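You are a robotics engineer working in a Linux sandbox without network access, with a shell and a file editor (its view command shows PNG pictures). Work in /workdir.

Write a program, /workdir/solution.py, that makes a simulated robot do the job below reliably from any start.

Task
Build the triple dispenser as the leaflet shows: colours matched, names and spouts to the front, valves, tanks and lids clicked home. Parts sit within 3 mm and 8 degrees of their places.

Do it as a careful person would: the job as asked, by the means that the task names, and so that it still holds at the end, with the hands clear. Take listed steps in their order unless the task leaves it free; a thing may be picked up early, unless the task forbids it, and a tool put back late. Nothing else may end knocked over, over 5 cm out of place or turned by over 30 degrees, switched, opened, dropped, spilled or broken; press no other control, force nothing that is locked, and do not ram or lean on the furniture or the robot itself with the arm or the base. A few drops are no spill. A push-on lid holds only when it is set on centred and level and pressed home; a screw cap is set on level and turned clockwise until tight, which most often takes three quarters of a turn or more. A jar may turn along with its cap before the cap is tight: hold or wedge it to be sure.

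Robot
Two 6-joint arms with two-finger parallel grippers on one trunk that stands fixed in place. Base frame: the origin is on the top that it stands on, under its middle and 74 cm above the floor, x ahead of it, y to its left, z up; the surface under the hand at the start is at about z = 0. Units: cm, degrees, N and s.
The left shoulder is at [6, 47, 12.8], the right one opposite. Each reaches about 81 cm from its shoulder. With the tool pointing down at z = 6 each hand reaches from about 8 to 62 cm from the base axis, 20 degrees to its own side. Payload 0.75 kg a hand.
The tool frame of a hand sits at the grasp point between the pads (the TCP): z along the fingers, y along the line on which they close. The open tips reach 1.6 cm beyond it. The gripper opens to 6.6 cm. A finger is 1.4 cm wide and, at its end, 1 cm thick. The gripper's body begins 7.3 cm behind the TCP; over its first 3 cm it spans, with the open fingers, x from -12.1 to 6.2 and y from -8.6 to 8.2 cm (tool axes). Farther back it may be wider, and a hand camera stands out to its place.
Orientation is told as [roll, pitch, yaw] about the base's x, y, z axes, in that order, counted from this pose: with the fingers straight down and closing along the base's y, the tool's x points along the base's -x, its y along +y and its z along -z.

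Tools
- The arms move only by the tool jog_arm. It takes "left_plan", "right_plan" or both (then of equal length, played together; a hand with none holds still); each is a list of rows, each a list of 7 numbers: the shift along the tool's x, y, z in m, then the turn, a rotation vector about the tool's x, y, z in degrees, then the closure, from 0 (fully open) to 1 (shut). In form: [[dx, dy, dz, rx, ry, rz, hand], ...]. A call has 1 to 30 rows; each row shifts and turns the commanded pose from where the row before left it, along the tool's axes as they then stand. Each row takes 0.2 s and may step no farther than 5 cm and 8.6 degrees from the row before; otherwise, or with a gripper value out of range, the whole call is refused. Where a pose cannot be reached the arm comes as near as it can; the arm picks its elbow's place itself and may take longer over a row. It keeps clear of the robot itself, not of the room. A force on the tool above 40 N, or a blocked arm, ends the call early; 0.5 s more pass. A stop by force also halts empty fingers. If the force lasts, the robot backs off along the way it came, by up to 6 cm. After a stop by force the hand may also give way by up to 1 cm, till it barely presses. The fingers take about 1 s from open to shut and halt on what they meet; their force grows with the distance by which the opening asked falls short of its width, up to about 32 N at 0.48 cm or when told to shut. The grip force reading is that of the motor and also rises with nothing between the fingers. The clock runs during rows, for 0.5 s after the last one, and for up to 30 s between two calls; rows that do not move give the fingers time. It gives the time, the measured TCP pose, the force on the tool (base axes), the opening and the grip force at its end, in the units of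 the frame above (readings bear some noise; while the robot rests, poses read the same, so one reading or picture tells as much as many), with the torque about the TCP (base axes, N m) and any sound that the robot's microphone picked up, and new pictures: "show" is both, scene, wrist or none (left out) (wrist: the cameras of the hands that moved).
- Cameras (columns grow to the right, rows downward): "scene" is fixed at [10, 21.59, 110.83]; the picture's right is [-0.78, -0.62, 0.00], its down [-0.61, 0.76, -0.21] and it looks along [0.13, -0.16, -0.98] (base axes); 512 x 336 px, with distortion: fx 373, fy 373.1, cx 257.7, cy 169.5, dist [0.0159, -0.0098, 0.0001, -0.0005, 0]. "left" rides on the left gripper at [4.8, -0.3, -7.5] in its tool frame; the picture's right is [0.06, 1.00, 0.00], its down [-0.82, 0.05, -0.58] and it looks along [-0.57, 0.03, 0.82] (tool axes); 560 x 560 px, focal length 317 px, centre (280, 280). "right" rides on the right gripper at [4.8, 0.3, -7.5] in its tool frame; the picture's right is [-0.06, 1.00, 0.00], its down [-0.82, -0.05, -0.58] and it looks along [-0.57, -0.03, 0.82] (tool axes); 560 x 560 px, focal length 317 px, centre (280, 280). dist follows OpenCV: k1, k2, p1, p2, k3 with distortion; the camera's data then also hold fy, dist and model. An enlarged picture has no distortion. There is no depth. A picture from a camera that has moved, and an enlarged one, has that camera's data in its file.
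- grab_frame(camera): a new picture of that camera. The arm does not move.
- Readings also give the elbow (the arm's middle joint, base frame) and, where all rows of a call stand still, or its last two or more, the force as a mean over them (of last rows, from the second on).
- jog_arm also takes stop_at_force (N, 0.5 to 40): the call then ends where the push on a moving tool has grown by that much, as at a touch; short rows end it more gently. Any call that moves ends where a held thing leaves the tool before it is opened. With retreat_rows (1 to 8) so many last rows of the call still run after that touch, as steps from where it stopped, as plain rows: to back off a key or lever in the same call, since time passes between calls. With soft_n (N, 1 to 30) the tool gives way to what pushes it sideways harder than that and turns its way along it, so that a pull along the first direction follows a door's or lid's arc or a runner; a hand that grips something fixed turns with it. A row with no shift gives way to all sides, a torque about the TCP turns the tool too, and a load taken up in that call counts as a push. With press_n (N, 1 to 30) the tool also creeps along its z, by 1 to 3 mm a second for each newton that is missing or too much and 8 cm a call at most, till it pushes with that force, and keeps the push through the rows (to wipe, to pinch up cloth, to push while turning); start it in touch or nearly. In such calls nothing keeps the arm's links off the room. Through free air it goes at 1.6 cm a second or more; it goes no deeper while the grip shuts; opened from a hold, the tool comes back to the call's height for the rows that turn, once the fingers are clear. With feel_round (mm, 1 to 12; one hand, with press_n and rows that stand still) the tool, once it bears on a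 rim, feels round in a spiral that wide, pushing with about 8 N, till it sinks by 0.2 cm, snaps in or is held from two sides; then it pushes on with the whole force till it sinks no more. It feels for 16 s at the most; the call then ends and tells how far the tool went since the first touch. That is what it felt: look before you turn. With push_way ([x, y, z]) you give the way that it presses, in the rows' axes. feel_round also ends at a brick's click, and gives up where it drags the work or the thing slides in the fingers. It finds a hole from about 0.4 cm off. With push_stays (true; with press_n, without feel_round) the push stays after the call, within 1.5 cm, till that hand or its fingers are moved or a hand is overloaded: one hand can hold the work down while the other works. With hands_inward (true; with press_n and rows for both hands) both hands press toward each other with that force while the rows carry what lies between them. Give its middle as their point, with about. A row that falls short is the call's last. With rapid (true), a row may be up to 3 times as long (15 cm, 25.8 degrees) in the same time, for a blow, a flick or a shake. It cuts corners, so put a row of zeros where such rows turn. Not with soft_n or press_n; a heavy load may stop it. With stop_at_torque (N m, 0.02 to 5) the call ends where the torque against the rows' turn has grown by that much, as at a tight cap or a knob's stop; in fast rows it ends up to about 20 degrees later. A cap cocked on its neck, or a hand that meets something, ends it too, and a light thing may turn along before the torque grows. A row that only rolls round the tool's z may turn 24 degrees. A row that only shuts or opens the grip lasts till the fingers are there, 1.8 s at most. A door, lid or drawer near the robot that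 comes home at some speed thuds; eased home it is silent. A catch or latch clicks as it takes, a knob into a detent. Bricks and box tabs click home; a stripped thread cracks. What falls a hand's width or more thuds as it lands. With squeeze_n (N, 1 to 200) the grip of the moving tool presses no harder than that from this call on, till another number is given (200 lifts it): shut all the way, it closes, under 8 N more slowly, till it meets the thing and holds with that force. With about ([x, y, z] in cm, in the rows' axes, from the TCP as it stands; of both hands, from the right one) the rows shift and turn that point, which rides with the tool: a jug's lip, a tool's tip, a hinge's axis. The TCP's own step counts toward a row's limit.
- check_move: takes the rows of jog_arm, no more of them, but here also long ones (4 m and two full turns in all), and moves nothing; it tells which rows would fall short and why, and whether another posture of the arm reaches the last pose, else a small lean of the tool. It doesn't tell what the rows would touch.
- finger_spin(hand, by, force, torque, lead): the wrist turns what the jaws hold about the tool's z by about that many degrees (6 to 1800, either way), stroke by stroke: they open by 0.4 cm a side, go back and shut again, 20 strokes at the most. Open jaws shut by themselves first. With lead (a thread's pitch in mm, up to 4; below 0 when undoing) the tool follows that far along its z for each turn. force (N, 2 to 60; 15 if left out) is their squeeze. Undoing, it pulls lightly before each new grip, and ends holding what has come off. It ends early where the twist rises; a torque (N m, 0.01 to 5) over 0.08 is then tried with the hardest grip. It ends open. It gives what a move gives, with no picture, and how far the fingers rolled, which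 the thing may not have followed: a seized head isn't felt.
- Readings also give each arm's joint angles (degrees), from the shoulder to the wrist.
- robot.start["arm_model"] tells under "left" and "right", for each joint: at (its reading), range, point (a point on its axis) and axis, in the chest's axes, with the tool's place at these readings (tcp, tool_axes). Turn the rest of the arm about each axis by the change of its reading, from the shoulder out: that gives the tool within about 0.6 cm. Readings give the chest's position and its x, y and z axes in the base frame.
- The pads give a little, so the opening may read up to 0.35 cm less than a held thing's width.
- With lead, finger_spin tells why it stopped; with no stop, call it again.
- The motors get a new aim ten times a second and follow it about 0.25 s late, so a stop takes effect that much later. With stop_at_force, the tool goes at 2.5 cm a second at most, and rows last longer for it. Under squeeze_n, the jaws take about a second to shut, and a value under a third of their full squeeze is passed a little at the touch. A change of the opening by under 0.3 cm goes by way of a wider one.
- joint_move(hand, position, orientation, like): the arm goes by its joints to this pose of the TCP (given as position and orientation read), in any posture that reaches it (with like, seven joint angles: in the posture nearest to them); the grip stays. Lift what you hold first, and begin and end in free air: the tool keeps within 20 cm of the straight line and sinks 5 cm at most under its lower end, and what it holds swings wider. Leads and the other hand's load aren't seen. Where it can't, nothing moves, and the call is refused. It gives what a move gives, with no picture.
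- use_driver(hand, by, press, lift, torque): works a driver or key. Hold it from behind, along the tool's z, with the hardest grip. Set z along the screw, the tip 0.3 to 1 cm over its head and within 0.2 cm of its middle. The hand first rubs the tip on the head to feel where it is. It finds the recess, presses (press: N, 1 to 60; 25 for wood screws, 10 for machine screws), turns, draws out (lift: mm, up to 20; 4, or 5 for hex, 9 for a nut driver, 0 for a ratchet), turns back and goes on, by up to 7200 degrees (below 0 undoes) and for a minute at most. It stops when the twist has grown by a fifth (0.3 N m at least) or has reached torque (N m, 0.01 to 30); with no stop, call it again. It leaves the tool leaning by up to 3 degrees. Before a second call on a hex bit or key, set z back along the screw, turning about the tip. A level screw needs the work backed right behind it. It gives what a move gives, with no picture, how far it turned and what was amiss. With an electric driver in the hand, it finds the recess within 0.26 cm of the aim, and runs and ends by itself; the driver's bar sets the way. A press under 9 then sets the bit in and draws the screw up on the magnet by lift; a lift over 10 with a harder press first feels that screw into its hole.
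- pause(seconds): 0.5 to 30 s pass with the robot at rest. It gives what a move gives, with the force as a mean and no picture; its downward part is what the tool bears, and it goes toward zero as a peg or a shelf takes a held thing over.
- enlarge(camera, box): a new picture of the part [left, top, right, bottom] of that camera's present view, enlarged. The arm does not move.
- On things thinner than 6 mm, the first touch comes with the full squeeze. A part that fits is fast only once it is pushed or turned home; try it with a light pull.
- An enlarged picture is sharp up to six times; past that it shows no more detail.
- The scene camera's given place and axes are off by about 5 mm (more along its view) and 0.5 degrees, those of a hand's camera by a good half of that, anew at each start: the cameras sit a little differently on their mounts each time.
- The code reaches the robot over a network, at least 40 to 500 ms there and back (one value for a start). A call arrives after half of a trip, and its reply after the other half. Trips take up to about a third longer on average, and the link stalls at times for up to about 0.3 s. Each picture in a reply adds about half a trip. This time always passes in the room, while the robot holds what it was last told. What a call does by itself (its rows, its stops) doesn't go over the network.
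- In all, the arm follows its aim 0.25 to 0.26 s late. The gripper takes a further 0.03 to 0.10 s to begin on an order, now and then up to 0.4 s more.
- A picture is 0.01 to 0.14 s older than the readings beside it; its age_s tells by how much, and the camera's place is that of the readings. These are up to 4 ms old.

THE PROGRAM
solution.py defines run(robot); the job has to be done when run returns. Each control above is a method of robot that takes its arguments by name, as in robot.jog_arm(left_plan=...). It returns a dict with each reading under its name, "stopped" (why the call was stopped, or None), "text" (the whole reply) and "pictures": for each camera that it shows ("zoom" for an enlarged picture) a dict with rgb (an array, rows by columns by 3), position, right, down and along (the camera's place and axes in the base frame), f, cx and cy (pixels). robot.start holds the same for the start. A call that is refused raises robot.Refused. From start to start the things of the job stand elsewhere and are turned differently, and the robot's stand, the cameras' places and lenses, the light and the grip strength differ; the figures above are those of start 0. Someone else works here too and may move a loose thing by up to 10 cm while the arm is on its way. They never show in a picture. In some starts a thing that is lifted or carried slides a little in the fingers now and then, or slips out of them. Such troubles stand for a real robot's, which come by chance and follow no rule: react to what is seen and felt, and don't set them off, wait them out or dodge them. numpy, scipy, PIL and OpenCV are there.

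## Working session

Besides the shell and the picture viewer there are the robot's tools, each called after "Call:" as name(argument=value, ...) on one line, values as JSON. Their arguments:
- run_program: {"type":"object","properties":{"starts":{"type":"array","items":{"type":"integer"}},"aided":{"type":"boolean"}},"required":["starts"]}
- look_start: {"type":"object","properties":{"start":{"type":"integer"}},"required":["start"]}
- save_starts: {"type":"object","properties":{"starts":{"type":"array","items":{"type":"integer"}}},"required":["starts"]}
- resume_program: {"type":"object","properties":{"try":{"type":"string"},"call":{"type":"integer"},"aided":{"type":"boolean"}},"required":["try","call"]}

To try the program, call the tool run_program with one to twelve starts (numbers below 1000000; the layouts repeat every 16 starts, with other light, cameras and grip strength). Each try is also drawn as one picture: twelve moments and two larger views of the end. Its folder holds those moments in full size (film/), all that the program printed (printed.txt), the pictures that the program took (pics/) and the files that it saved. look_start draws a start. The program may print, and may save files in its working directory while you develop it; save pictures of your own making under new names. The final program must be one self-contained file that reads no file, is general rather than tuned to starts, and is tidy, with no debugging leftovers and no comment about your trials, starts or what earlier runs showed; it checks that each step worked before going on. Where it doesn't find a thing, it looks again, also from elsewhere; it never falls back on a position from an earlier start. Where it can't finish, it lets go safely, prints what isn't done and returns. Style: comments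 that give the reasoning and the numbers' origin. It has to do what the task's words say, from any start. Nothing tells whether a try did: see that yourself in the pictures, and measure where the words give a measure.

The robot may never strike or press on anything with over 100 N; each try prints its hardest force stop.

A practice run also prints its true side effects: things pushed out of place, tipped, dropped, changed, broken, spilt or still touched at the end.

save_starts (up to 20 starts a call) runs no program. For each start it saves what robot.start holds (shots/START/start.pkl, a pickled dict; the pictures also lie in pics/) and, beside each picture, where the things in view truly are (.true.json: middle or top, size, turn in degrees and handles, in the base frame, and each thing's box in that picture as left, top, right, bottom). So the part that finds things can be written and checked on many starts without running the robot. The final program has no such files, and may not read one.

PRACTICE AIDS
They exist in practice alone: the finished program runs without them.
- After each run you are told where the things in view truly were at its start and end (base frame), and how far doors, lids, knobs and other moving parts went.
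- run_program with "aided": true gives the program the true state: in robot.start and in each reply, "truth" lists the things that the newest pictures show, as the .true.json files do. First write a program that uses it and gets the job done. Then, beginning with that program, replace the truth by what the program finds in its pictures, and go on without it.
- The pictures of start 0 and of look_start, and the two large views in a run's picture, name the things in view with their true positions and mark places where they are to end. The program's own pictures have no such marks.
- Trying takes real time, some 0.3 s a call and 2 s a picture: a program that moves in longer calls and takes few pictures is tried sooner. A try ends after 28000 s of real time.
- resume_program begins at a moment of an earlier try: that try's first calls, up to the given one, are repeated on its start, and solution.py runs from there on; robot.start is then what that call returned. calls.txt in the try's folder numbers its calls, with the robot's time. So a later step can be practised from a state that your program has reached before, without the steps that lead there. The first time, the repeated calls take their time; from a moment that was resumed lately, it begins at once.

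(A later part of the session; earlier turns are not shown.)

```bash
cd /workdir && cp -r src src_v7b && cat src/90_build.py
```

```text
# ---------------------------------------------------------------------------
# The job.
# ---------------------------------------------------------------------------

class Job(Hands):
    def __init__(self, robot):
        super().__init__(robot)
        self.last_kind = STEPS[0]   # of the part last handled
        self.last_place = None      # where it came from, or fell
        self.examined = []          # the (colour, place) of each patch examined in vain since then
        self.doubts = {}            # parts whose catches may not hold, ranked from the likeliest
        self.unheard = 0            # catches that proved fast without a sound
        self.refits = collections.Counter()     # of each (kind, column)
        self.askew = []             # fitted parts that still do not look right after that

    def look_round(self):
        self.find_leaflet(self.find_dispenser())
        for side in SHOULDERS:
            self.calibrate_arm(side)
            for eye in self.survey(side):
                self.notice(eye)

    def open_columns(self, kind):
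        return [column for column in self.columns
                if not any(part.kind == kind and part.column == column for part in self.fitted)]

    def candidates(self, kind, column):
        """The loose parts that may go to this place."""
        parts = [part for part in self.loose if part.kind == kind and part.colour == PLAIN.get(kind, column) and not part.suspect]
        return parts[:len(self.open_columns(kind)) if kind in PLAIN else 1]

    def search(self, kind):
        """Looks for missing parts: at faint sightings, round where one was last, and then over the whole
        table. Once something has fallen, or all that is in vain, stray patches of their colour are examined too."""
        def missing(least):
            columns = self.open_columns(kind)
            sure = {part for column in columns for part in self.candidates(kind, column) if part.evidence > least}
            colours = [PLAIN.get(kind, column) for column in columns]
            return {colour for colour in colours if colours.count(colour) > sum(part.colour == colour for part in sure)}

        def views():
            for part in [part for part in self.loose if part.kind == kind and part.evidence <= FAINT]:
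                yield self.look_at(part.middle(), 21, SHOULDERS)
            for yaws in ((-30, 0, 30), (150, 180, 210), (60, 90, 120), (240, 270, 300)) * (self.last_place is not None):
                yield self.look_at(self.last_place, 30, SHOULDERS, yaws)
            for side in sorted(SHOULDERS, key=lambda side: side in self.parked):
                yield from self.survey(side)

        def follow_up(strays):
            for part in [part for part in self.loose if part.suspect and part.kind == kind]:
                if part in self.loose:
                    self.examine(part, part.middle())
            for colour, point in strays:
                fresh = not any(other == colour and norm(point - place) < 3 for other, place in self.examined)
                if fresh and colour in missing(0) and not self.examine(Thing(kind, colour, np.eye(4)), point):
                    self.examined.append((colour, point))

        eyes = filter(None, views())
        follow_up([])
        while missing(FAINT) and (eye := next(eyes, None)):
            self.notice(eye)
            known = self.fixed() + [part for part in self.loose if not part.suspect]
            follow_up([(colour, point) for colour in missing(0) if self.upset
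                       for point in eye.strays(Thing(kind, colour, np.eye(4)), known)[:2]])
        self.upset |= bool(missing(0))

    def find_front(self, part):
        """A plate's name shows only from the side, a valve's spout also from above."""
        tried = []

        def dislike(camera):
            way = camera[:3, 3] - part.middle()
            way /= norm(way)
            shallow = 20 * max(0, 0.55 - abs(way @ part.pose[:3, 0])) if part.kind == "plate" else 0
            return shallow + 5 * any(angle_between(way, other) < 20 for other in tried)

        while not part.front_known:
            eye = len(tried) < 4 and self.look_at(part.middle(), 21, SHOULDERS, tilts=LEANS, dislike=dislike)
            if not eye:
                raise Trouble(f"the front of the {part} is not to be seen")
            tried.append(eye.arm.camera()[:3, 3] - part.middle())
            self.notice(eye)
            if not part.front_known:
                self.measure(eye, part, 0.7)
                eye.read_front(part, self.things(but=part))

    def choose(self, kind):
        """The part and column to do next, with the direct move and a rough cost of going by the table instead."""
        columns, options = self.open_columns(kind), {}
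        for column in columns:
            goal = self.calibration.base() @ self.seat(kind, column)
            for part in self.candidates(kind, column):
                self.find_front(part)
                room = self.room(but=part)
                move = best_move(room, part, part.pose, goal)
                relay = np.inf
                if move.cost > RELAY and (part.relays < 2 or not move.side):
                    relay = RELAY + sum(best_move(room, part, pose, pose).cost for pose in (part.pose, goal)) / 2
                options[part, column] = min(move.cost, relay + 1, 99), move, relay
        if not options:
            raise Trouble(f"no {kind} is to be seen")
        parts = list(dict.fromkeys(part for part, _ in options))
        pairs = min(([pair for pair in zip(parts, order) if pair in options] for order in itertools.permutations(columns)),
                    key=lambda pairs: sum(options[pair][0] - 1000 for pair in pairs))
        # Keeping to one hand saves parking it.
        pair = min(pairs, key=lambda pair: options[pair][0] + 3 * (options[pair][1].side in self.parked))
        return *pair, *options[pair][1:]

    def carry(self, part, move, column=None):
        """Makes a move: into a column, or else to a place on the table."""
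        self.last_kind, self.last_place = part.kind, part.middle()
        place = inv(self.calibration.base()) @ move.goal
        try:
            self.pick(part, move)
            if column:
                self.insert(move.side, column, self.seat(part.kind, column) @ turn(z=heading(place)))
            else:
                part.relays += 1
                self.set_down(move.side, move.goal)
        except Trouble:
            part.failures[move.side, move.tilt] += part in self.loose or part is self.held
            if self.recover(move.side) and column and norm((self.last_place - move.goal[:3, 3])[:2]) < 1.5:
                # It fell right over its place, and may well have dropped in.
                part.pose, part.column = self.seat(part.kind, column), column
                self.fitted.append(part)
            # A part that has been left in its place, in whatever way, is looked at next.
            if part not in self.fitted:
                raise

    def recover(self, side):
        """Frees a hand after a trouble: a part that it still holds is stood on the table. Gives whether one was dropped."""
        arm, part = self.arms[side], self.held
        if part:
            arm.rest()
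            if arm.opening > 0.3:
                self.put_aside(side)
                return False
            self.last_place, self.held = apply(arm.pose(), part.middle()) * (1, 1, 0), None
            self.upset, self.examined = True, []
        arm.grip(6.6 if not part else gape(part, inv(part.pose)))
        if arm.pose()[2, 3] < CRUISE:
            arm.rise(HOVER + 2)
        return bool(part)

    def put_aside(self, side):
        """Stands the held part on a free spot near where it came from. If that
        fails three times, it is lowered until it bears on whatever is below."""
        arm, part, room = self.arms[side], self.held, self.room()
        attitude = frame(rotation=(arm.pose() @ part.pose)[:3, :3]) if part.fallen else np.eye(4)
        centre = shift(*self.last_place[:2], -part.lowest(attitude))
        spots = (centre @ turn(z=bearing) @ shift(x=distance) @ turn(z=yaw) @ attitude for distance in range(0, 25, 4)
                 for bearing in range(0, 360, 45 if distance else 360) for yaw in range(0, 360, 45))
        tried = []
        for spot in spots:
            tool = spot @ inv(part.pose)
            if (len(tried) < 3 and all(norm(spot[:2, 3] - other) > 3 for other in tried)
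                    and room.distance(apply(spot, part.corners)) > 0.8
                    and station_cost(room, side, tool, gape(part, inv(part.pose)), 4) + self.guard(side, tool) < 4):
                tried.append(spot[:2, 3])
                try:
                    return self.set_down(side, spot)
                except Trouble as trouble:
                    print(f"Trying another spot: {trouble}.")
        foot = part.pose[:3, 3]
        arm.lower(shift(z=-apply(arm.pose(), foot)[2]) @ arm.pose(), foot, -0.5, 1.2)
        part.suspect = True
        self.let_go(side, arm.pose() @ part.pose, self.sightings)

    def advance(self, kind):
        """Makes one move towards having all three parts of a kind in place."""
        for wanted in dict.fromkeys((self.last_kind, kind)):
            self.search(wanted)
        for part in self.loose:
            if part.fallen and not part.suspect:
                return self.stand_up(part)
        part, column, move, relay_cost = self.choose(kind)
        if relay_cost < move.cost:
            room = self.room(but=part)
            relay = best_relay(room, room, part, self.calibration.base() @ self.seat(kind, column))
            if relay.cost < move.cost:
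                return self.carry(part, relay)
        if not move.side:
            return self.make_room(part)
        snapped = self.ear.listen()
        self.carry(part, move, column)
        if not (SEATS[kind].clicks and snapped()):
            self.settle(part)
        self.secure()

    def stand_up(self, part):
        """Makes one move towards having a fallen part stand on the table again."""
        if part.relays > 9:
            raise Trouble(f"the {part} does not stay upright")
        if (move := best_tumble(self.room(but=part), part)).side:
            self.carry(part, move)
        else:
            self.make_room(part)

    def goal_for(self, part):
        """Roughly where a part is to go; one that fits any column stands for the middle one."""
        column = min(self.columns, key=lambda column: abs(self.columns[column])) if part.kind in PLAIN else part.colour
        return self.calibration.base() @ self.seat(part.kind, column)

    def make_room(self, part):
        """Makes room for a hand at a part: pushes the part clear if
        it lies against something, or else stands a neighbour elsewhere."""
        def distance(other):
            return norm((other.middle() - part.middle())[:2]) - other.corners[:, 2].max() / 2

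        self.last_kind, self.last_place = part.kind, part.middle()
        hemmed_in = part.fallen or not best_move(Room(self.fixed(), self.guard), part, part.pose, part.pose).side
        if hemmed_in and part.relays < 9 and (move := best_shove(self.room(but=part), part)).side:
            try:
                return self.shove(part, move)
            finally:
                self.recover(move.side)
        keep_free = Thing("space", None, shift(*part.middle()[:2]), [Solid(lathe((6, 0), (6, 0.6), n=12))])
        for other in sorted(self.loose, key=distance):
            if other is not part and other.relays < 3 and other.standing() and distance(other) < 10:
                move = best_relay(self.room(but=other), self.room(but=other, more=[keep_free]), other, self.goal_for(other))
                if move.side:
                    return self.carry(other, move)
        # Perhaps it was seen amiss; it will be looked for afresh.
        self.forget(part)
        raise Trouble(f"no hand can bring the {part} to its place")

    def inspect(self, part):
        """How far a fitted part is off its place. A picture tells little along its own rays: a plate on an end of its rim
        looks right from above. So for a plate, after a fall, and to find fault, two views from different sides must agree."""
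        eye = self.eyes[min(SHOULDERS, key=lambda side: side in self.parked)]
        place, offs = apply(self.calibration.base(), part.middle()), [self.seated(eye, part)]
        for aside in (0.35, -0.35) if offs[0] > 1 or part.kind == "plate" or self.upset else ():
            if len(offs) < 2 or min(offs) <= 1 < max(offs):
                way = -0.55, aside * MIRROR[eye.arm.side], 0.75
                eye = self.look_at(place, 20, [eye.arm.side], tilts=LEANS,
                                   dislike=lambda camera: angle_between(camera[:3, 3] - place, way) / 8) or eye
                offs.append(self.seated(eye, part))
        return sorted(offs)[:2][-1]

    def settle(self, part):
        """Sees to a part that has not clicked. If it has not quite dropped home, it gets
        a tap. If it is gone or stays askew, it is to be sought and fitted anew."""
        if SEATS[part.kind].clicks:
            self.doubts[part] = 0
        snapped, off = self.ear.listen(), self.inspect(part)
        if 1 < off < 3 and part.kind in TIPS_APART:
            self.press_top(part, (4,))
            off = self.inspect(part)
        if snapped() or off > 1:
            self.doubts.pop(part, None)
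        if off <= 1:
            return
        self.refits[part.kind, part.column] += 1
        if off < np.inf and self.refits[part.kind, part.column] > 2:
            return self.askew.append(part)
        self.fitted.remove(part)
        part.pose, part.column, part.suspect = self.calibration.base() @ part.pose, None, True
        self.upset, self.last_place, self.examined = True, part.middle(), []
        self.sightings.append(part)
        self.believe()
        raise Trouble(f"the {part} does not sit in its place")

    def clicks_owed(self):
        """How many of the catches that ought to hold by now are not known to."""
        sounds = self.ear.sounds
        return sum(SEATS[part.kind].clicks for part in self.fitted) + sounds.count("pop") - sounds.count("snap") - self.unheard

    def secure(self):
        """Presses parts home until no click is owed. A pop does not tell which catch let go. A valve's does so
        most easily, as it has the whole column for a lever; a second pop is most likely the tank's above it."""
        for _ in range(12):
            popped, self.ear.popped = self.ear.popped, []
            for part in self.fitted if popped else ():
                ranks = {"valve": 1, "tank": 3, "lid": 4} if part.column in popped else {"valve": 2 if len(popped) == 1 else 5}
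                if part.kind in ranks:
                    self.doubts[part] = min(ranks[part.kind], self.doubts.get(part, np.inf))
            if self.clicks_owed() <= 0 or not self.doubts:
                # What stays silent under a full push was fast already; the microphone may miss a click.
                self.doubts, self.unheard = {}, self.unheard + self.clicks_owed()
                return
            part = min(self.doubts, key=self.doubts.get)
            try:
                self.press_home(part)
                part.failures.clear()
                del self.doubts[part]
            except Trouble as trouble:
                print(f"Going on: {trouble}.")
                self.doubts[part] += 1.5
                for side in set(SHOULDERS) - self.parked:
                    self.recover(side)

    def clear_the_way(self):
        """Strainers and lids close to the base are harder to reach once the tanks stand; those are moved first."""
        towers = self.dispenser([Thing(kind, column, self.seat(kind, column))
                                 for kind in ("tank", "lid") for column in self.columns], base=False)
        for part in [part for part in self.loose if part.kind in ("strainer", "lid") and part.standing()]:
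            room, later = self.room(but=part), self.room(but=part, more=towers)
            if best_move(later, part, part.pose, part.pose).cost > best_move(room, part, part.pose, part.pose).cost + RELAY:
                # The goal is taken high, clear of the towers, which only stand for what is to come.
                move = best_relay(room, later, part, shift(z=4) @ self.goal_for(part))
                if move.side:
                    self.carry(part, move)

    def persist(self, action, done, tries):
        """Repeats an action until it is done, or has met with so many troubles."""
        while not done():
            try:
                action()
            except Trouble as trouble:
                tries -= 1
                if not tries or self.held:
                    raise
                print(f"Trying again: {trouble}.")

    def build(self):
        self.look_round()
        for kind in STEPS:
            if kind == "tank":
                try:
                    self.clear_the_way()
                except Trouble as trouble:
                    print(f"Going on: {trouble}.")
            self.persist(lambda: self.advance(kind), lambda: not self.open_columns(kind), 10)
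        self.secure()

    def finish(self):
        """Lets go, takes both hands away and tells what is not done."""
        for side in set(SHOULDERS) - self.parked:
            try:
                self.recover(side)
                self.park(side)
            except Exception as trouble:
                print(f"The {side} hand stays where it is: {trouble}.")
        undone = [f"{column} {kind}" for kind in STEPS for column in self.open_columns(kind)]
        undone += [f"{part.column} {part.kind} (askew)" for part in self.askew]
        if self.clicks_owed() > 0:
            undone.append(f"{self.clicks_owed()} of the catches")
        print("Not done: " + ", ".join(undone) + "." if undone or not self.columns else "The dispenser is built.")
```

```bash
cd /workdir && cat src/80_job.py
```

```text
# ---------------------------------------------------------------------------
# The hands' work: taking a part, setting it down, and fitting it.
# ---------------------------------------------------------------------------

# Where each kind of part ends: its x and z in the dispenser's axes; the heights over
# that at which it meets the rim or the stub that guides it, below which it counts
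# as in (with 0.4 for the arm's own error) and at which it is let go; whether it
# clicks home, and whether it needs an enlarged picture. The parts high on a column
# are let go early: 2 N sideways up there would lever the valve out of its catch.
Seat = collections.namedtuple("Seat", "x z entry inside release clicks fine")
SEATS = {"plate": Seat(SLOT_X, FLOOR, SLOT_RIM, 0.5, 0.08, False, True),
         "valve": Seat(0, DECK, SOCKET_RIM, 0.35, 0.15, True, True),
         "seal": Seat(0, DECK + 3.6, 1.6, 0.8, 0.12, False, True),
         "tank": Seat(0, DECK + 3.6, 0.75, 0.5, 0.25, True, False),
         "strainer": Seat(0, DECK + 9.8, 1.8, 1.65, 1.4, False, False),
         "lid": Seat(0, DECK + 10.8, 2.0, 1.6, 1.2, True, False)}
# How far apart the finger tips are to press on a part: on its rim, or shut on its middle.
TIPS_APART = {"seal": 1.7, "tank": 3.8, "strainer": 3.8, "lid": 0.0}
SOFT_GRIP = 6      # N; with that, fingers that close off the middle cannot lever a column far
APPROACH = 3.3     # the careful descent begins this far above the entry
# Play and chamfer catch a part that is up to 0.17 cm off. After two misses, the aim goes round the place by this much.
DETOURS = ((0, 0), (0, 0), (0.14, 0), (-0.14, 0), (0, 0.14), (0, -0.14))


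class Hands(Bench):
    def seat(self, kind, column):
        return shift(SEATS[kind].x, self.columns[column], SEATS[kind].z)

    def measure(self, eye, part, doubt):
        """Fits a loose part again in the eye's picture. If it rests on the table, this also tells the hand's height."""
        if part.resting:
            part.pose[2, 3] -= part.lowest(part.pose)
        carry = adjoint(inv(part.pose) @ shift(*part.middle()))
        height, lean = (0.05, 0.3 + part.fallen) if part.resting else (0.3, 8 * doubt)
        expect, own = eye.expectation(part.pose, False), carry @ spread(doubt, doubt, height, lean, lean, 8 * doubt) @ carry.T
        solids = whole_solids(part.kind, part.colour) if part.fallen else part.solids
        fit = eye.fit(solids, expect, own, eye.scene(self.things(but=part)) + eye.fingers())
        if fit.support < (0.45 if part.fallen else 0.55) or fit.hits < 15:
            # A fallen part stays known, so that the next try is from another side.
            part.suspect = part.fallen
            if not part.fallen:
                self.forget(part)
            raise Trouble(f"the {part} is not where it was")
        self.calibration.update(expect, fit, own + MODEL_ERROR * 4)
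        part.shift_to(eye.arm.camera() @ fit.pose)

    def pick(self, part, move):
        side, hold, opening = move.side, HOLDS[part.kind], gape(part, move.grasp)
        arm, eye = self.arms[side], self.eyes[side]
        arm.closure = 1 - opening / 6.6
        high = lifted(part.pose @ move.grasp, max(CRUISE + 0.5 - hold.height, HOVER + 2), side)
        self.travel(side, shift(z=HOVER) @ part.pose @ move.grasp if high is None else forward(high, side))
        # Someone may have moved the part, or put another beside it.
        eye.look()
        self.notice(eye)
        self.measure(eye, part, 0.7)
        goal = part.pose @ move.grasp
        if station_cost(self.room(but=part), side, goal, opening) + self.guard(side, goal) == np.inf:
            raise Trouble(f"there is no room for the hand at the {part}")
        arm.line(shift(z=HOVER) @ part.pose @ move.grasp)
        eye.look()
        self.measure(eye, part, 0.25)
        goal, point = part.pose @ move.grasp, pinch(part.kind)[:3, 3]
        arm.approach(goal, point, 0.6)
        arm.lower(goal, point, 0.05, 0.6, 0.6)
        if arm.height(goal, point) > 0.45:
            raise Trouble(f"the fingers met something over the {part}")
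        arm.grip(0)
        if abs(arm.opening - width(part, move.grasp)) > 0.5 + 0.3 * part.fallen:
            part.suspect = part.fallen
            raise Trouble(f"the fingers did not close on the {part}")
        self.forget(part)
        # The pads centre and align the part; along them it stays as it stood.
        miss = untwist(inv(arm.pose() @ pinch(part.kind)) @ goal @ pinch(part.kind)) * (1, 0, 1, 0, 1, 0)
        part.pose = pinch(part.kind) @ twist(miss) @ inv(move.grasp @ pinch(part.kind))
        self.held, part.cov = part, np.zeros((6, 6))
        arm.rise(HOVER)
        eye.look()
        if not self.measure_held(eye, doubt=4):
            raise Trouble(f"the {part} has slipped")

    def shove(self, part, move):
        """Pushes a part clear with the shut fingers, slowly, as it may roll."""
        arm, eye, tip = self.arms[move.side], self.eyes[move.side], np.array([0, 0, TIP])
        way = (move.goal - part.pose)[:3, 3]
        part.relays += 1
        part.failures[move.side, move.tilt] += 1
        arm.closure = 1.0
        self.travel(move.side, shift(z=HOVER) @ part.pose @ move.grasp)
        eye.look()
        self.measure(eye, part, 0.5)
        start, part.suspect = part.pose @ move.grasp, True
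        arm.approach(start, tip, 0.9)
        arm.lower(start, tip, 0.05, 0.45, 0.6)
        start = arm.pose()
        arm.follow([arm.joints_for(shift(*share * way) @ start) for share in np.linspace(0.05, 1.1, 20)])
        part.pose = shift(*way) @ part.pose
        arm.rise(HOVER)

    def measure_held(self, eye, view=None, doubt=1):
        """Fits the part in the hand, starting from where it last was. If it is not there, it has
        slid along the pads or pivoted on them, and is sought. Gives whether it is still held well."""
        part, view, mount = self.held, view or eye.view, eye.arm.mount()
        if part.fallen:
            # It is only set down again, by touch.
            return eye.arm.opening > 0.3
        others = eye.scene(self.things()) + eye.fingers()
        carry = adjoint(inv(part.pose) @ pinch(part.kind))

        def attempt(slip, doubt):
            cov = part.cov + carry @ spread(*np.multiply((0.04, 0.012, 0.035, 0.13, 0.4, 0.17), doubt)) @ carry.T
            pose = pinch(part.kind) @ twist(slip) @ inv(pinch(part.kind)) @ part.pose
            return Fit(view, part.solids, inv(mount) @ pose, cov, others, reaches=(12, 8, 5, 3, 3))

        fit = attempt(np.zeros(6), doubt)
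        if fit.support < 0.6:
            slips = itertools.product((-0.6, 0, 0.6), (0,), (0, 0.6), (0,), (-14, -7, 0, 7, 14), (0,))
            sought = max((attempt(np.array(slip), 6) for slip in slips), key=lambda fit: fit.hits * fit.support)
            fit = sought if sought.support > 0.7 and sought.hits > fit.hits else fit
        if abs(eye.arm.opening - width(part, inv(part.pose))) > 0.5 or (fit.support < 0.22 and fit.seen > 25):
            # It may hang by its very top, and is reckoned to until it has been set down.
            tool = eye.arm.pose()
            hang = apply(tool, (0, 0, TIP))[2] + 0.3 - apply(tool @ part.pose, part.corners)[:, 2].max()
            part.pose, part.suspect = inv(tool) @ shift(z=min(hang, 0)) @ tool @ part.pose, True
            return False
        part.pose, part.cov = mount @ fit.pose, fit.cov
        return True

    def sight(self, eye, enlarged=False):
        """Measures the dispenser and the held part in one picture, so that the camera's own errors cancel."""
        view = eye.zoom(apply(eye.arm.pose(), self.held.pose[:3, 3]), 4.2) if enlarged else eye.look()
        self.calibrate(eye, 40, view)
        if not self.measure_held(eye, view):
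            raise Trouble(f"the {self.held} has slipped")

    def let_go(self, side, pose, among):
        """Opens the hand and lifts it. The part is then at this pose, and one of that list."""
        arm, part = self.arms[side], self.held
        opening = gape(part, inv(part.pose))
        self.held, part.pose = None, pose
        among.append(part)
        self.believe()
        arm.grip(opening)
        arm.rise(HOVER)

    def set_down(self, side, place):
        """Stands the held part on the table. It goes on down till the part bears, however that may have slid."""
        arm, part = self.arms[side], self.held
        self.travel(side, shift(z=APPROACH) @ place @ inv(part.pose))
        self.eyes[side].look()
        self.measure_held(self.eyes[side])
        goal, foot = place @ inv(part.pose), part.middle() if part.fallen else part.pose[:3, 3]
        if arm.height(goal, foot) < APPROACH - 1.2:
            arm.line(shift(z=APPROACH) @ goal)
        arm.approach(goal, foot, 0.9)
        arm.lower(goal, foot, -0.5 - apply(goal, (0, 0, TIP))[2], 0.35, 0.3)
        if arm.height(goal, foot) > 0.7:
            raise Trouble(f"something stands where the {part} was to be set down")
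        pose, part.suspect = arm.pose() @ part.pose, part.suspect or part.fallen
        self.let_go(side, pose if part.fallen else shift(*pose[:2, 3]) @ turn(z=heading(pose)), self.sightings)

    def insert(self, side, column, place):
        """Brings the held part to its place, given in the dispenser's axes."""
        arm, eye, part = self.arms[side], self.eyes[side], self.held
        seat, snapped = SEATS[part.kind], self.ear.listen()

        def aim(detour=(0, 0)):
            """The tool's pose that seats the part, and the part's foot on the tool."""
            tool = self.calibration.base() @ place @ inv(part.pose)
            return shift(*apply(turn(z=heading(tool)), (*detour, 0))) @ tool, part.pose[:3, 3]

        def height():
            return arm.height(*aim())

        def start_over():
            arm.line(shift(z=seat.entry + APPROACH + 1.3 - height()) @ arm.pose())
            arm.line(shift(z=seat.entry + APPROACH) @ aim()[0])

        def descend(detour):
            """Gives whether the part has gone in. One that misses stands at its entry."""
            arm.approach(*aim(detour), seat.entry + 1)
            self.sight(eye, seat.fine)
            error = arm.error(*aim(detour))
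            if norm(error[:2]) > 0.4 or norm(error[3:]) > 3 or height() < seat.entry + 0.3:
                return False
            # Once the part is guided, steering would only lean on the column.
            free = arm.lower(*aim(detour), seat.entry - 0.1, 0.37, 0.6) and arm.lower(*aim(), seat.release, 0.4)
            stuck = height()
            # On a chamfer it takes about 10 N to slide the part, and the wrist with it, into line.
            if not free and stuck > seat.release + 0.2 and arm.press(aim()[1], lambda: height() < stuck - 0.15, 12):
                arm.lower(*aim(), seat.release, 0.4)
            return height() < seat.inside or snapped()

        self.travel(side, shift(z=seat.entry + APPROACH) @ aim()[0])
        self.ear.column = column
        for detour in DETOURS:
            self.sight(eye)
            if posture_cost(inverse(aim()[0], side)) == np.inf:
                raise Trouble(f"the {part} has turned too far in the fingers")
            error = arm.error(*aim())
            if norm(error[:2]) > 0.45 or norm(error[3:]) > 2:
                start_over()
                self.sight(eye)
            if descend(detour):
                if part.kind == "valve":
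                    arm.press(aim()[1], snapped, 14)
                arm.ease(aim()[1])
                part.column = column
                return self.let_go(side, self.seat(part.kind, column), self.fitted)
            start_over()
        raise Trouble(f"the {part} does not go in")

    def reach_over(self, part, options, opening, height):
        """Brings a hand this high over a fitted part and looks. `options` lists, for each
        tilt, poses of the tool in the part's axes; gives the arm, the tilt and the pose chosen."""
        pose, room, best = self.calibration.base() @ part.pose, self.room(), (np.inf, None, None, None)
        for tilt, side in itertools.product(options, SHOULDERS):
            extra = abs(tilt) / 12 + 3 * (side in self.parked) + 1.5 * part.failures[side, tilt]
            cost, option = best_station(room, side, shift(z=0.6) @ pose, options[tilt], opening, best[0] - extra)
            if cost + extra < best[0]:
                best = cost + extra, side, tilt, option
        _, side, tilt, option = best
        if not side:
            raise Trouble(f"no hand reaches the {part}")
        part.failures[side, tilt] += 1      # until it has been pressed
        self.arms[side].closure = 1 - opening / 6.6
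        self.travel(side, shift(z=height) @ pose @ option)
        self.ear.column = part.column
        self.eyes[side].look()
        self.calibrate(self.eyes[side], 40)
        return self.arms[side], tilt, option

    def press_top(self, part, forces):
        """Presses on a part with the finger tips. Unlike a grip, they do
        not hold it off the middle as its catch draws it home."""
        top, snapped = part.corners[:, 2].max(), self.ear.listen()

        def edge(tilt):
            return np.array([-0.7 * np.sign(tilt), 0, TIP])

        options = {tilt: [shift(z=top) @ turn(z=yaw) @ turn(y=tilt) @ DOWN @ shift(*-edge(tilt)) for yaw in range(0, 360, 20)]
                   for tilt in TILTS}
        arm, tilt, option = self.reach_over(part, options, TIPS_APART[part.kind], APPROACH + 0.3)
        goal = self.calibration.base() @ part.pose @ option
        arm.approach(goal, edge(tilt), 1.6)
        arm.tap(goal, edge(tilt), snapped, forces)
        arm.rise(HOVER - 1)

    def seated(self, eye, part):
        """Looks whether a part that does not click lies in its place. Gives how far it is
        off, in shares of 3 mm and 5 degrees, or infinity if it is not there at all."""
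        eye.look()
        self.calibrate(eye, 40)
        others = eye.scene(self.loose + self.dispenser([other for other in self.fitted if other is not part])) + eye.fingers()
        pose = inv(eye.arm.camera()) @ self.calibration.base() @ part.pose
        fit = Fit(eye.view, part.solids, pose, spread(0.1, 0.1, 0.4, 4, 4, 2), others, reaches=(14, 8, 5, 3, 3))
        if fit.seen > 15 and fit.support < 0.55:
            return np.inf
        if part.kind == "plate" and eye.view.coverage(part.solids[0], pose, others) < 0.6:
            # The rim alone has much the same outline, but an empty slot is dark.
            return np.inf
        # What the picture leaves in doubt is not held against the part.
        off = np.abs(fit.change)
        return ((off - np.sqrt(np.diag(fit.cov))) / (0.3, 0.3, 0.3, 5, 5, 5)).max()

    def press_below(self, part):
        """Takes hold of a valve or a tank in the column and pushes it down. The hand leans in from
        the front, clear of the lid. It holds a valve 1.3 cm before its middle, clear of the tank,
        and a tank at its very foot, where it has the least leverage on the valve."""
        point, place = pinch(part.kind)[:3, 3], (-1.3, 0, 2.2) if part.kind == "valve" else (0, 0, 1.0)
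        options = {tilt: [shift(*place) @ turn(y=tilt) @ DOWN @ shift(*-point)] for tilt in range(-32, -72, -8)}
        top = self.topmost(part.column)
        clear = max(apply(top.pose, top.corners)[:, 2].max() - part.pose[2, 3] + 2.7 - place[2], APPROACH)
        arm, _, option = self.reach_over(part, options, 6.6, clear)
        snapped = self.ear.listen()

        def goal():
            return self.calibration.base() @ part.pose @ option

        arm.line(shift(z=APPROACH) @ goal())
        self.eyes[arm.side].look()
        self.calibrate(self.eyes[arm.side], 40)
        arm.approach(goal(), point, 0.9)
        arm.lower(goal(), point, 0.1, 0.4, 0.6)
        arm.grip(0, SOFT_GRIP)
        held = abs(arm.opening - width(part, option)) < 0.5
        if held:
            arm.press(point, snapped, 6)
        arm.grip(6.6)
        arm.rise(clear)
        if not held:
            raise Trouble(f"the fingers did not close on the {part}")

    def topmost(self, column):
        """The part last put on a column."""
        return [part for part in self.fitted if part.column == column][-1]

    def press_home(self, part):
        """A catch takes when its part is pushed directly or through one that lies loose on it, but not
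        through one that is fast. It needs 3 to 4 N, and the less it gets, the less the column is levered."""
        top = self.topmost(part.column)
        if part.kind == "valve" or (top is not part and SEATS[top.kind].clicks):
            self.press_below(part)
        else:
            self.press_top(top, (2.5, 4, 5.5, 7.5, 10, 13, 16))
```

```bash
cd /workdir && cat src/40_arm.py
```

```text
# ---------------------------------------------------------------------------
# The arms. Joints: waist, shoulder, elbow, forearm roll, wrist pitch, tool
# roll. Link lengths and ranges are those of robot.start["arm_model"].
# ---------------------------------------------------------------------------

SHOULDERS = {"left": np.array([6.0, 47.0, 12.8]), "right": np.array([6.0, -47.0, 12.8])}
UPPER_ARM, FOREARM, HAND = np.array([6.0, 0.0, 30.0]), 30.0, 19.97
JOINT_AXES = (2, 1, 1, 2, 1, 2)
DOWN = frame(rotation=np.diag([-1.0, 1.0, -1.0]))    # the tool at roll = pitch = yaw = 0


class Trouble(Exception):
    """A step did not go as meant, and may be tried again."""


def tool_at(x, y, z, yaw=0.0, tilt=0.0):
    return shift(x, y, z) @ turn(z=yaw) @ turn(y=tilt) @ DOWN


def links(q, side):
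    """The frame of each joint after it has turned, and last the tool's."""
    pose, frames = frame(SHOULDERS[side]), []
    offsets = (0, 0, 0), (0, 0, 0), UPPER_ARM, (0, 0, FOREARM), (0, 0, 0), (0, 0, 0)
    for angle, axis, offset in zip(q, JOINT_AXES, offsets):
        pose = pose @ frame(offset, rot(np.eye(3)[axis] * angle))
        frames.append(pose)
    return frames + [pose @ shift(z=HAND)]


def forward(q, side):
    return links(q, side)[-1]


def jacobian(q, side):
    """The tool's twist, in its own axes, for a degree of each joint."""
    *joints, tool = links(q, side)
    return np.array([adjoint(inv(tool) @ joint)[:, 3 + axis] for joint, axis in zip(joints, JOINT_AXES)]).T


def inverse(pose, side):
    """The joint angles for a tool pose, elbow up, or None beyond the reach."""
    x, y, z = pose[:3, 3] - HAND * pose[:3, 2] - SHOULDERS[side]
    upper, span = norm(UPPER_ARM), norm((x, y, z))
    bend = (span ** 2 - upper ** 2 - FOREARM ** 2) / (2 * upper * FOREARM)
    if abs(bend) >= 1:
        return None
    bend, crook = np.arccos(bend), np.arctan2(UPPER_ARM[0], UPPER_ARM[2])
    lean = np.arctan2(np.hypot(x, y), z) - np.arctan2(FOREARM * np.sin(bend), upper + FOREARM * np.cos(bend))
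    arm = np.degrees([np.arctan2(y, x), lean - crook, bend + crook])
    rest = (rot((0, 0, arm[0])) @ rot((0, arm[1] + arm[2], 0))).T @ pose[:3, :3]
    return np.r_[arm, np.degrees([np.arctan2(rest[1, 2], rest[0, 2]), np.arccos(np.clip(rest[2, 2], -1, 1)),
                                  np.arctan2(rest[2, 1], -rest[2, 0])])]


def lifted(pose, height, side):
    """The joints that hold the tool this much higher. Where that is out of
    reach, the hand leans back towards its shoulder just as far as needed."""
    outward = (pose[:3, 3] - SHOULDERS[side]) * (1, 1, 0)
    axis = np.cross(outward, (0, 0, 1)) / norm(outward)
    for lean in range(0, 64, 4):
        q = inverse(frame(pose[:3, 3] + (0, 0, height), rot(axis * lean) @ pose[:3, :3]), side)
        if q is not None and q[2] > 24 and q[4] < 123 and abs(q[5]) < 171:
            return q
    return None


def picture_pose(picture):
    axes = np.c_[picture["right"], picture["down"], picture["along"]]
    return frame(picture["position"], Rotation.from_matrix(axes).as_matrix())


def read_pose(reading, side):
    turned = Rotation.from_euler("xyz", reading[side + "_orientation"], degrees=True)
    return frame(reading[side + "_position"], turned.as_matrix()) @ DOWN


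class Calibration:
    """A Kalman filter for what the readings do not tell: the dispenser's place
    (x, y, z, heading) and, for each arm, the offsets of its joints, their
    momentary play and how its camera sits on the hand."""

    BASE = slice(0, 4)
    OFFSETS = {"left": slice(4, 10), "right": slice(22, 28)}
    PLAY = {"left": slice(10, 16), "right": slice(28, 34)}
    MOUNT = {"left": slice(16, 22), "right": slice(34, 40)}
    PLAY_SIGMA = np.array([0.1, 0.12, 0.12, 0.2, 0.2, 0.2])

    def __init__(self):
        # Most of the 2 to 6 degrees that a hand is off come from its wrist.
        arm = [1.0, 1.0, 1.0, 2.8, 2.0, 2.5, *self.PLAY_SIGMA, 0.25, 0.25, 0.35, 0.3, 0.3, 0.3]
        self.state, self.cov = np.zeros(40), spread(3, 3, 0.2, 3, *arm, *arm)

    def base(self):
        return shift(*self.state[:3]) @ turn(z=self.state[3])

    def offsets(self, side):
        return self.state[self.OFFSETS[side]] + self.state[self.PLAY[side]]

    def moved(self, side, travel):
        """The play of a joint is partly forgotten as the arm moves."""
        keep = np.ones(40)
        keep[self.PLAY[side]] = np.exp(-(np.abs(travel) + 0.3 * np.abs(travel).max()) / 25 - 0.01)
        self.state *= keep
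        self.cov *= np.outer(keep, keep)
        self.cov[self.PLAY[side], self.PLAY[side]] += np.diag((1 - keep[self.PLAY[side]] ** 2) * self.PLAY_SIGMA ** 2)

    def update(self, expect, fit, own):
        """Takes in a fit. `expect()` gives the pose that the state predicts for
        it and how that changes with the state; `own` is the covariance of what
        the state does not cover."""
        weight = fit.information @ np.linalg.inv(np.eye(6) + own @ fit.information)
        before = self.state.copy()
        for _ in range(3):
            pose, slopes = expect()
            gain = self.cov @ slopes.T @ np.linalg.solve(np.eye(6) + weight @ slopes @ self.cov @ slopes.T, weight)
            self.state = before + gain @ (untwist(inv(pose) @ fit.pose) + slopes @ (self.state - before))
        self.cov -= gain @ slopes @ self.cov
        self.cov = (self.cov + self.cov.T) / 2


class Ear:
    """Keeps each "snap" of a catch that takes and each "pop" of one that lets go."""

    def __init__(self):
        self.sounds = []
        self.column = None      # where a hand works, or has last worked
        self.popped = []        # that column for each pop not yet seen to

    def hear(self, reply):
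        sounds = re.findall("snap|pop", reply.get("heard") or "")
        self.sounds += sounds
        self.popped += [self.column] * sounds.count("pop")

    def listen(self):
        """A function that tells whether a catch has taken since now."""
        start = len(self.sounds)
        return lambda: "snap" in self.sounds[start:]


class Arm:
    """One arm. Poses are true ones, as far as the calibration knows them; `q`
    are the joint angles as read and `command` those that the motors aim at."""

    # Weight keeps each joint this far from its aim, before it is measured.
    SAG = np.array([0.0, -0.45, -0.1, 0.0, 0.0, 0.0])
    # Torque for a degree between aim and joint, in N cm, as the force readings give it in a push on the table.
    STIFFNESS = np.array([300.0, 560.0, 470.0, 150.0, 130.0, 40.0])
    # On the way down, friction reads as an upward force of about 3 N that wavers by 1 N; a rise of 2.5 N is a touch.
    DRAG, TOUCH = 3.0, 2.5

    def __init__(self, robot, side, calibration, ear):
        self.robot, self.side, self.calibration, self.ear = robot, side, calibration, ear
        self.q, self.closure = inverse(read_pose(robot.start, side), side), 0.0
        self.take(robot.start)
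        self.sag, self.way = self.SAG.copy(), np.zeros(6)
        self.drag = self.DRAG       # as read in the present descent
        self.command = self.q + self.sag
        self.nominal_mount = inv(read_pose(robot.start, side)) @ picture_pose(robot.start["pictures"][side])

    def take(self, reply):
        self.opening = reply[self.side + "_grip_width"]
        self.force = (reply.get(self.side + "_mean force") or reply[self.side + "_contact_force"])[2]
        self.ear.hear(reply)
        self.is_read_at(read_pose(reply, self.side))

    def is_read_at(self, pose):
        q = inverse(pose, self.side)
        self.calibration.moved(self.side, q - self.q)
        self.q = q

    def true_joints(self):
        return self.q + self.calibration.offsets(self.side)

    def pose(self):
        return forward(self.true_joints(), self.side)

    def mount(self):
        return self.nominal_mount @ twist(self.calibration.state[Calibration.MOUNT[self.side]])

    def camera(self):
        return self.pose() @ self.mount()

    def joints_for(self, pose):
        q = inverse(pose, self.side)
        if q is None:
            raise Trouble(f"the {self.side} hand does not reach that far")
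        return q - self.calibration.offsets(self.side)

    def levers(self, point):
        """How a degree of each joint shifts this point of the tool and turns the tool, in the robot's axes."""
        axes = self.pose()[:3, :3]
        return adjoint(frame(-axes @ point, axes)) @ jacobian(self.true_joints(), self.side)

    def band(self, q):
        """How far friction keeps each joint behind its aim; the shoulder's grows with its load."""
        reach = norm((forward(q, self.side)[:3, 3] - SHOULDERS[self.side])[:2])
        return np.array([0.06, 0.35 + 0.0165 * reach, 0.48, 0.14, 0.26, 0.17])

    def steps(self, postures):
        """The rows from each of these postures to the next."""
        poses = [forward(q, self.side) for q in postures]
        changes = [untwist(inv(a) @ b) for a, b in zip(poses, poses[1:])]
        return [[*(change[:3] / 100).tolist(), *change[3:].tolist(), self.closure] for change in changes]

    def rows(self, commands):
        """Rows that lead the aim through these joint angles, evenly in each
        joint, and at most nine tenths of the longest allowed."""
        rows = []
        for command in commands:
            count = int(np.abs(command - self.command).max() / 10) + 1
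            while True:
                more = self.steps(np.linspace(self.command, command, count + 1))
                size = max(max(norm(row[:3]) / 0.045, norm(row[3:6]) / 7.7) for row in more)
                if size <= 1:
                    break
                count = max(count + 1, int(count * size))
            rows, self.command = rows + more, command
        return rows

    def still(self, count):
        return [[0, 0, 0, 0, 0, 0, self.closure]] * count

    def send(self, rows, **options):
        """Plays rows. If they are cut short, the robot aims at where it stands."""
        for first in range(0, len(rows), 30):
            reply = self.robot.jog_arm(**{self.side + "_plan": rows[first:first + 30]}, **options)
            self.take(reply)
            short = re.search("out of reach.*", reply["text"])
            if reply["stopped"] or short:
                self.command, self.sag, self.way = self.q.copy(), self.SAG.copy(), np.zeros(6)
                raise Trouble(f"the {self.side} arm ended early: {reply['stopped'] or short.group()}")

    def rest(self):
        """Gives fingers that have lost their hold the time to shut."""
        self.take(self.robot.pause(seconds=1))

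    def may_go(self, pose):
        """Whether the robot's guard against meeting itself lets the hand come down to a pose."""
        postures = np.linspace(self.command, self.joints_for(shift(z=4) @ pose), 5)
        rows = self.steps([*postures, self.joints_for(pose)])
        return "robot's body" not in self.robot.check_move(**{self.side + "_plan": rows})["text"]

    def follow(self, waypoints):
        """Moves through joint waypoints, leading each joint by its friction."""
        commands, last, start = [], self.q, self.q
        for q in waypoints:
            self.way = np.where(np.abs(q - last) > 0.03, np.sign(q - last), self.way)
            commands.append(q + self.sag + self.way * self.band(q))
            last = q
        self.send(self.rows(commands) + self.still(2))
        if np.abs(last - self.q).max() > 3:
            # That is more than friction or weight can do: the aim is not where it was thought to be.
            self.command = self.command + self.q - last
        else:
            # A joint that has moved lies at the edge of its band, which shows its sag.
            # The waist bears no weight, so what it is off by is mostly chance.
            self.sag += (np.abs(self.q - start) > 0.12) * (last - self.q) * (0.3, 0.8, 0.8, 0.6, 0.6, 0.6)

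    def line(self, goal):
        """Moves the tool straight to a pose, at about 12 cm a second."""
        start = self.pose()
        change = untwist(inv(start) @ goal)
        count = int(max(norm(change[:3]) / 2.5, norm(change[3:]) / 4)) + 1
        self.follow([self.joints_for(start @ twist(change * k / count)) for k in range(1, count + 1)])

    def rise(self, height):
        q = lifted(self.pose(), height, self.side)
        if q is None:
            raise Trouble(f"the {self.side} hand cannot go up")
        self.line(forward(q, self.side))

    def nudge(self, step):
        """Adds a little to the aim. Joints that go on the way they went keep
        their friction, so this is far more exact than a fresh aim would be."""
        self.way = np.where(np.abs(step) > 0.03, np.sign(step), self.way)
        self.send(self.rows([self.command + step]) + self.still(2))

    def slack(self, step):
        """What a shoulder or elbow that has to turn back for a step needs first to get across its friction."""
        way, lead = np.sign(step) * (np.abs(step) > 0.15) * (0, 1, 1, 0, 0, 0), self.command - self.sag - self.q
        return (way * self.band(self.q) - lead) * (way * lead < 0)

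    def error(self, goal, point):
        """The shift of a point of the tool, and the turn, that are missing to a pose."""
        pose = self.pose()
        return np.r_[apply(goal, point) - apply(pose, point), rotvec(goal @ inv(pose))]

    def height(self, goal, point):
        return -self.error(goal, point)[2]

    def sinking(self, point):
        """The joint steps for a centimetre straight down."""
        return np.linalg.lstsq(self.levers(point), (0, 0, -1, 0, 0, 0), rcond=None)[0]

    def bearing(self, point):
        """The steps of the aim that make a blocked tool push down with one more newton."""
        return -np.degrees(self.levers(point)[2]) / self.STIFFNESS

    def steering(self, goal, point, down, gain):
        """The joint steps that lower a point of the tool and make up `gain` of
        what else it is off. Shoulder and elbow stick for long once they turn
        back, so they are only hurried or held back, and the wrist does the rest."""
        plain, weights = down * self.sinking(point), 1 / np.array([0.02, 0.02, 0.2, 0.4, 0.4, 0.3])
        wish = gain * self.error(goal, point) * (1, 1, 0, 0.7, 0.7, 0.7)
        most = np.r_[0.6 * np.abs(plain[1:3]) + 1e-3, np.full(3, np.inf)]
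        return plain + np.r_[0, lsq_linear(self.levers(point)[:, 1:] * weights[:, None], wish * weights, (-most, most)).x]

    def approach(self, goal, point, height):
        """Homes in on a goal while coming down through free air to this height
        over it. Strides of about 0.8 cm are long enough to break every joint loose."""
        self.drag = self.DRAG
        for count in range(10):
            above = self.height(goal, point) - height
            if above < 0.2:
                return
            step = self.steering(goal, point, above / np.ceil(above / 0.95), 0.75)
            step += self.slack(step)
            # The waist sticks and then jumps, so it is only told where it belongs.
            step[0] = self.joints_for(goal)[0] + self.sag[0] - self.command[0]
            self.nudge(step)
            if self.force > self.drag + 3 * self.TOUCH:
                break
            self.drag = max(self.drag, self.force) if count else self.force
        raise Trouble(f"the {self.side} hand met something on its way down")

    def lower(self, goal, point, height, stride, gain=0.0):
        """Goes on down after an approach. Gives False if the tool comes to bear
        on something, or a catch takes, before it is at this height."""
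        snapped = self.ear.listen()
        for _ in range(20):
            before = self.height(goal, point)
            if before < height + 0.08:
                return True
            down = min(stride, before - height)
            self.nudge(self.steering(goal, point, down, gain))
            missed = down - before + self.height(goal, point)
            if snapped():
                break
            if self.force - self.drag > self.TOUCH * (1 if missed > 0.4 * down else 3):
                # While the arm is held up, the soft wrist goes on and pushes sideways; that is taken back.
                self.nudge(-max(missed, 0) * self.sinking(point))
                break
        return False

    def press(self, point, done, most):
        """Pushes straight down at a point of the tool until done(), with up to
        `most` newtons. An aim deep in the work would wind up the wrist and lever
        the column over, so a step is mostly the joints' torques for 1.8 N, and
        only for the rest the little way that a catch gives."""
        step = 0.05 * self.sinking(point) + 1.8 * self.bearing(point)
        for _ in range(most):
            if done() or self.force > self.drag + most:
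                break
            self.nudge(step)
        return done()

    def ease(self, point):
        """Takes back most of a hard push. Friction keeps the joints where
        they are, but the hand no longer drops onto the work as it lets go."""
        if self.force > self.drag + 4 * self.TOUCH:
            self.nudge((self.drag + self.TOUCH - self.force) * self.bearing(point))

    def tap(self, goal, point, done, forces):
        """Taps on something about as high as the shoulder until done(), with one of these forces after
        the other. There the shoulder alone moves the tool straight down and up, so no other joint drags it
        sideways. A stroke is brief, since a finger that stays on a part as its catch takes levers the column."""
        shoulder, lever = np.eye(6)[1], -self.levers(point)[2, 1]
        down, newton = shoulder / lever, shoulder * np.degrees(lever) / self.STIFFNESS
        # With its aim in the middle of its friction, the wrist yields to either side at under 2 N.
        relax = -self.way * self.band(self.q) * (0, 0, 0, 1, 1, 1)
        for count in range(10):
            above = self.height(goal, point) - 0.45
            if above < 0.1 or done() or self.force > self.drag + 3 * self.TOUCH:
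                break
            self.nudge(down * min(above, 0.45) + (0 if count else relax + self.slack(shoulder)))
        # The arm falls about 0.15 cm short of so brief an aim. The way back is as long as one row allows.
        hover, back = self.command, shoulder * min(4.3 / lever, 7.5)
        level = hover + down * (min(self.height(goal, point), 0.55) + 0.15)
        for force in forces:
            stroke = [] if done() else [hover, hover, level + force * newton, level + force * newton - back]
            self.send(self.rows([*stroke, level - back]) + self.still(2))
            if done():
                break
        self.way = -shoulder

    def grip(self, opening, squeeze=200):
        self.closure = float(np.clip(1 - opening / 6.6, 0, 1))
        self.send(self.still(3), squeeze_n=squeeze)
```

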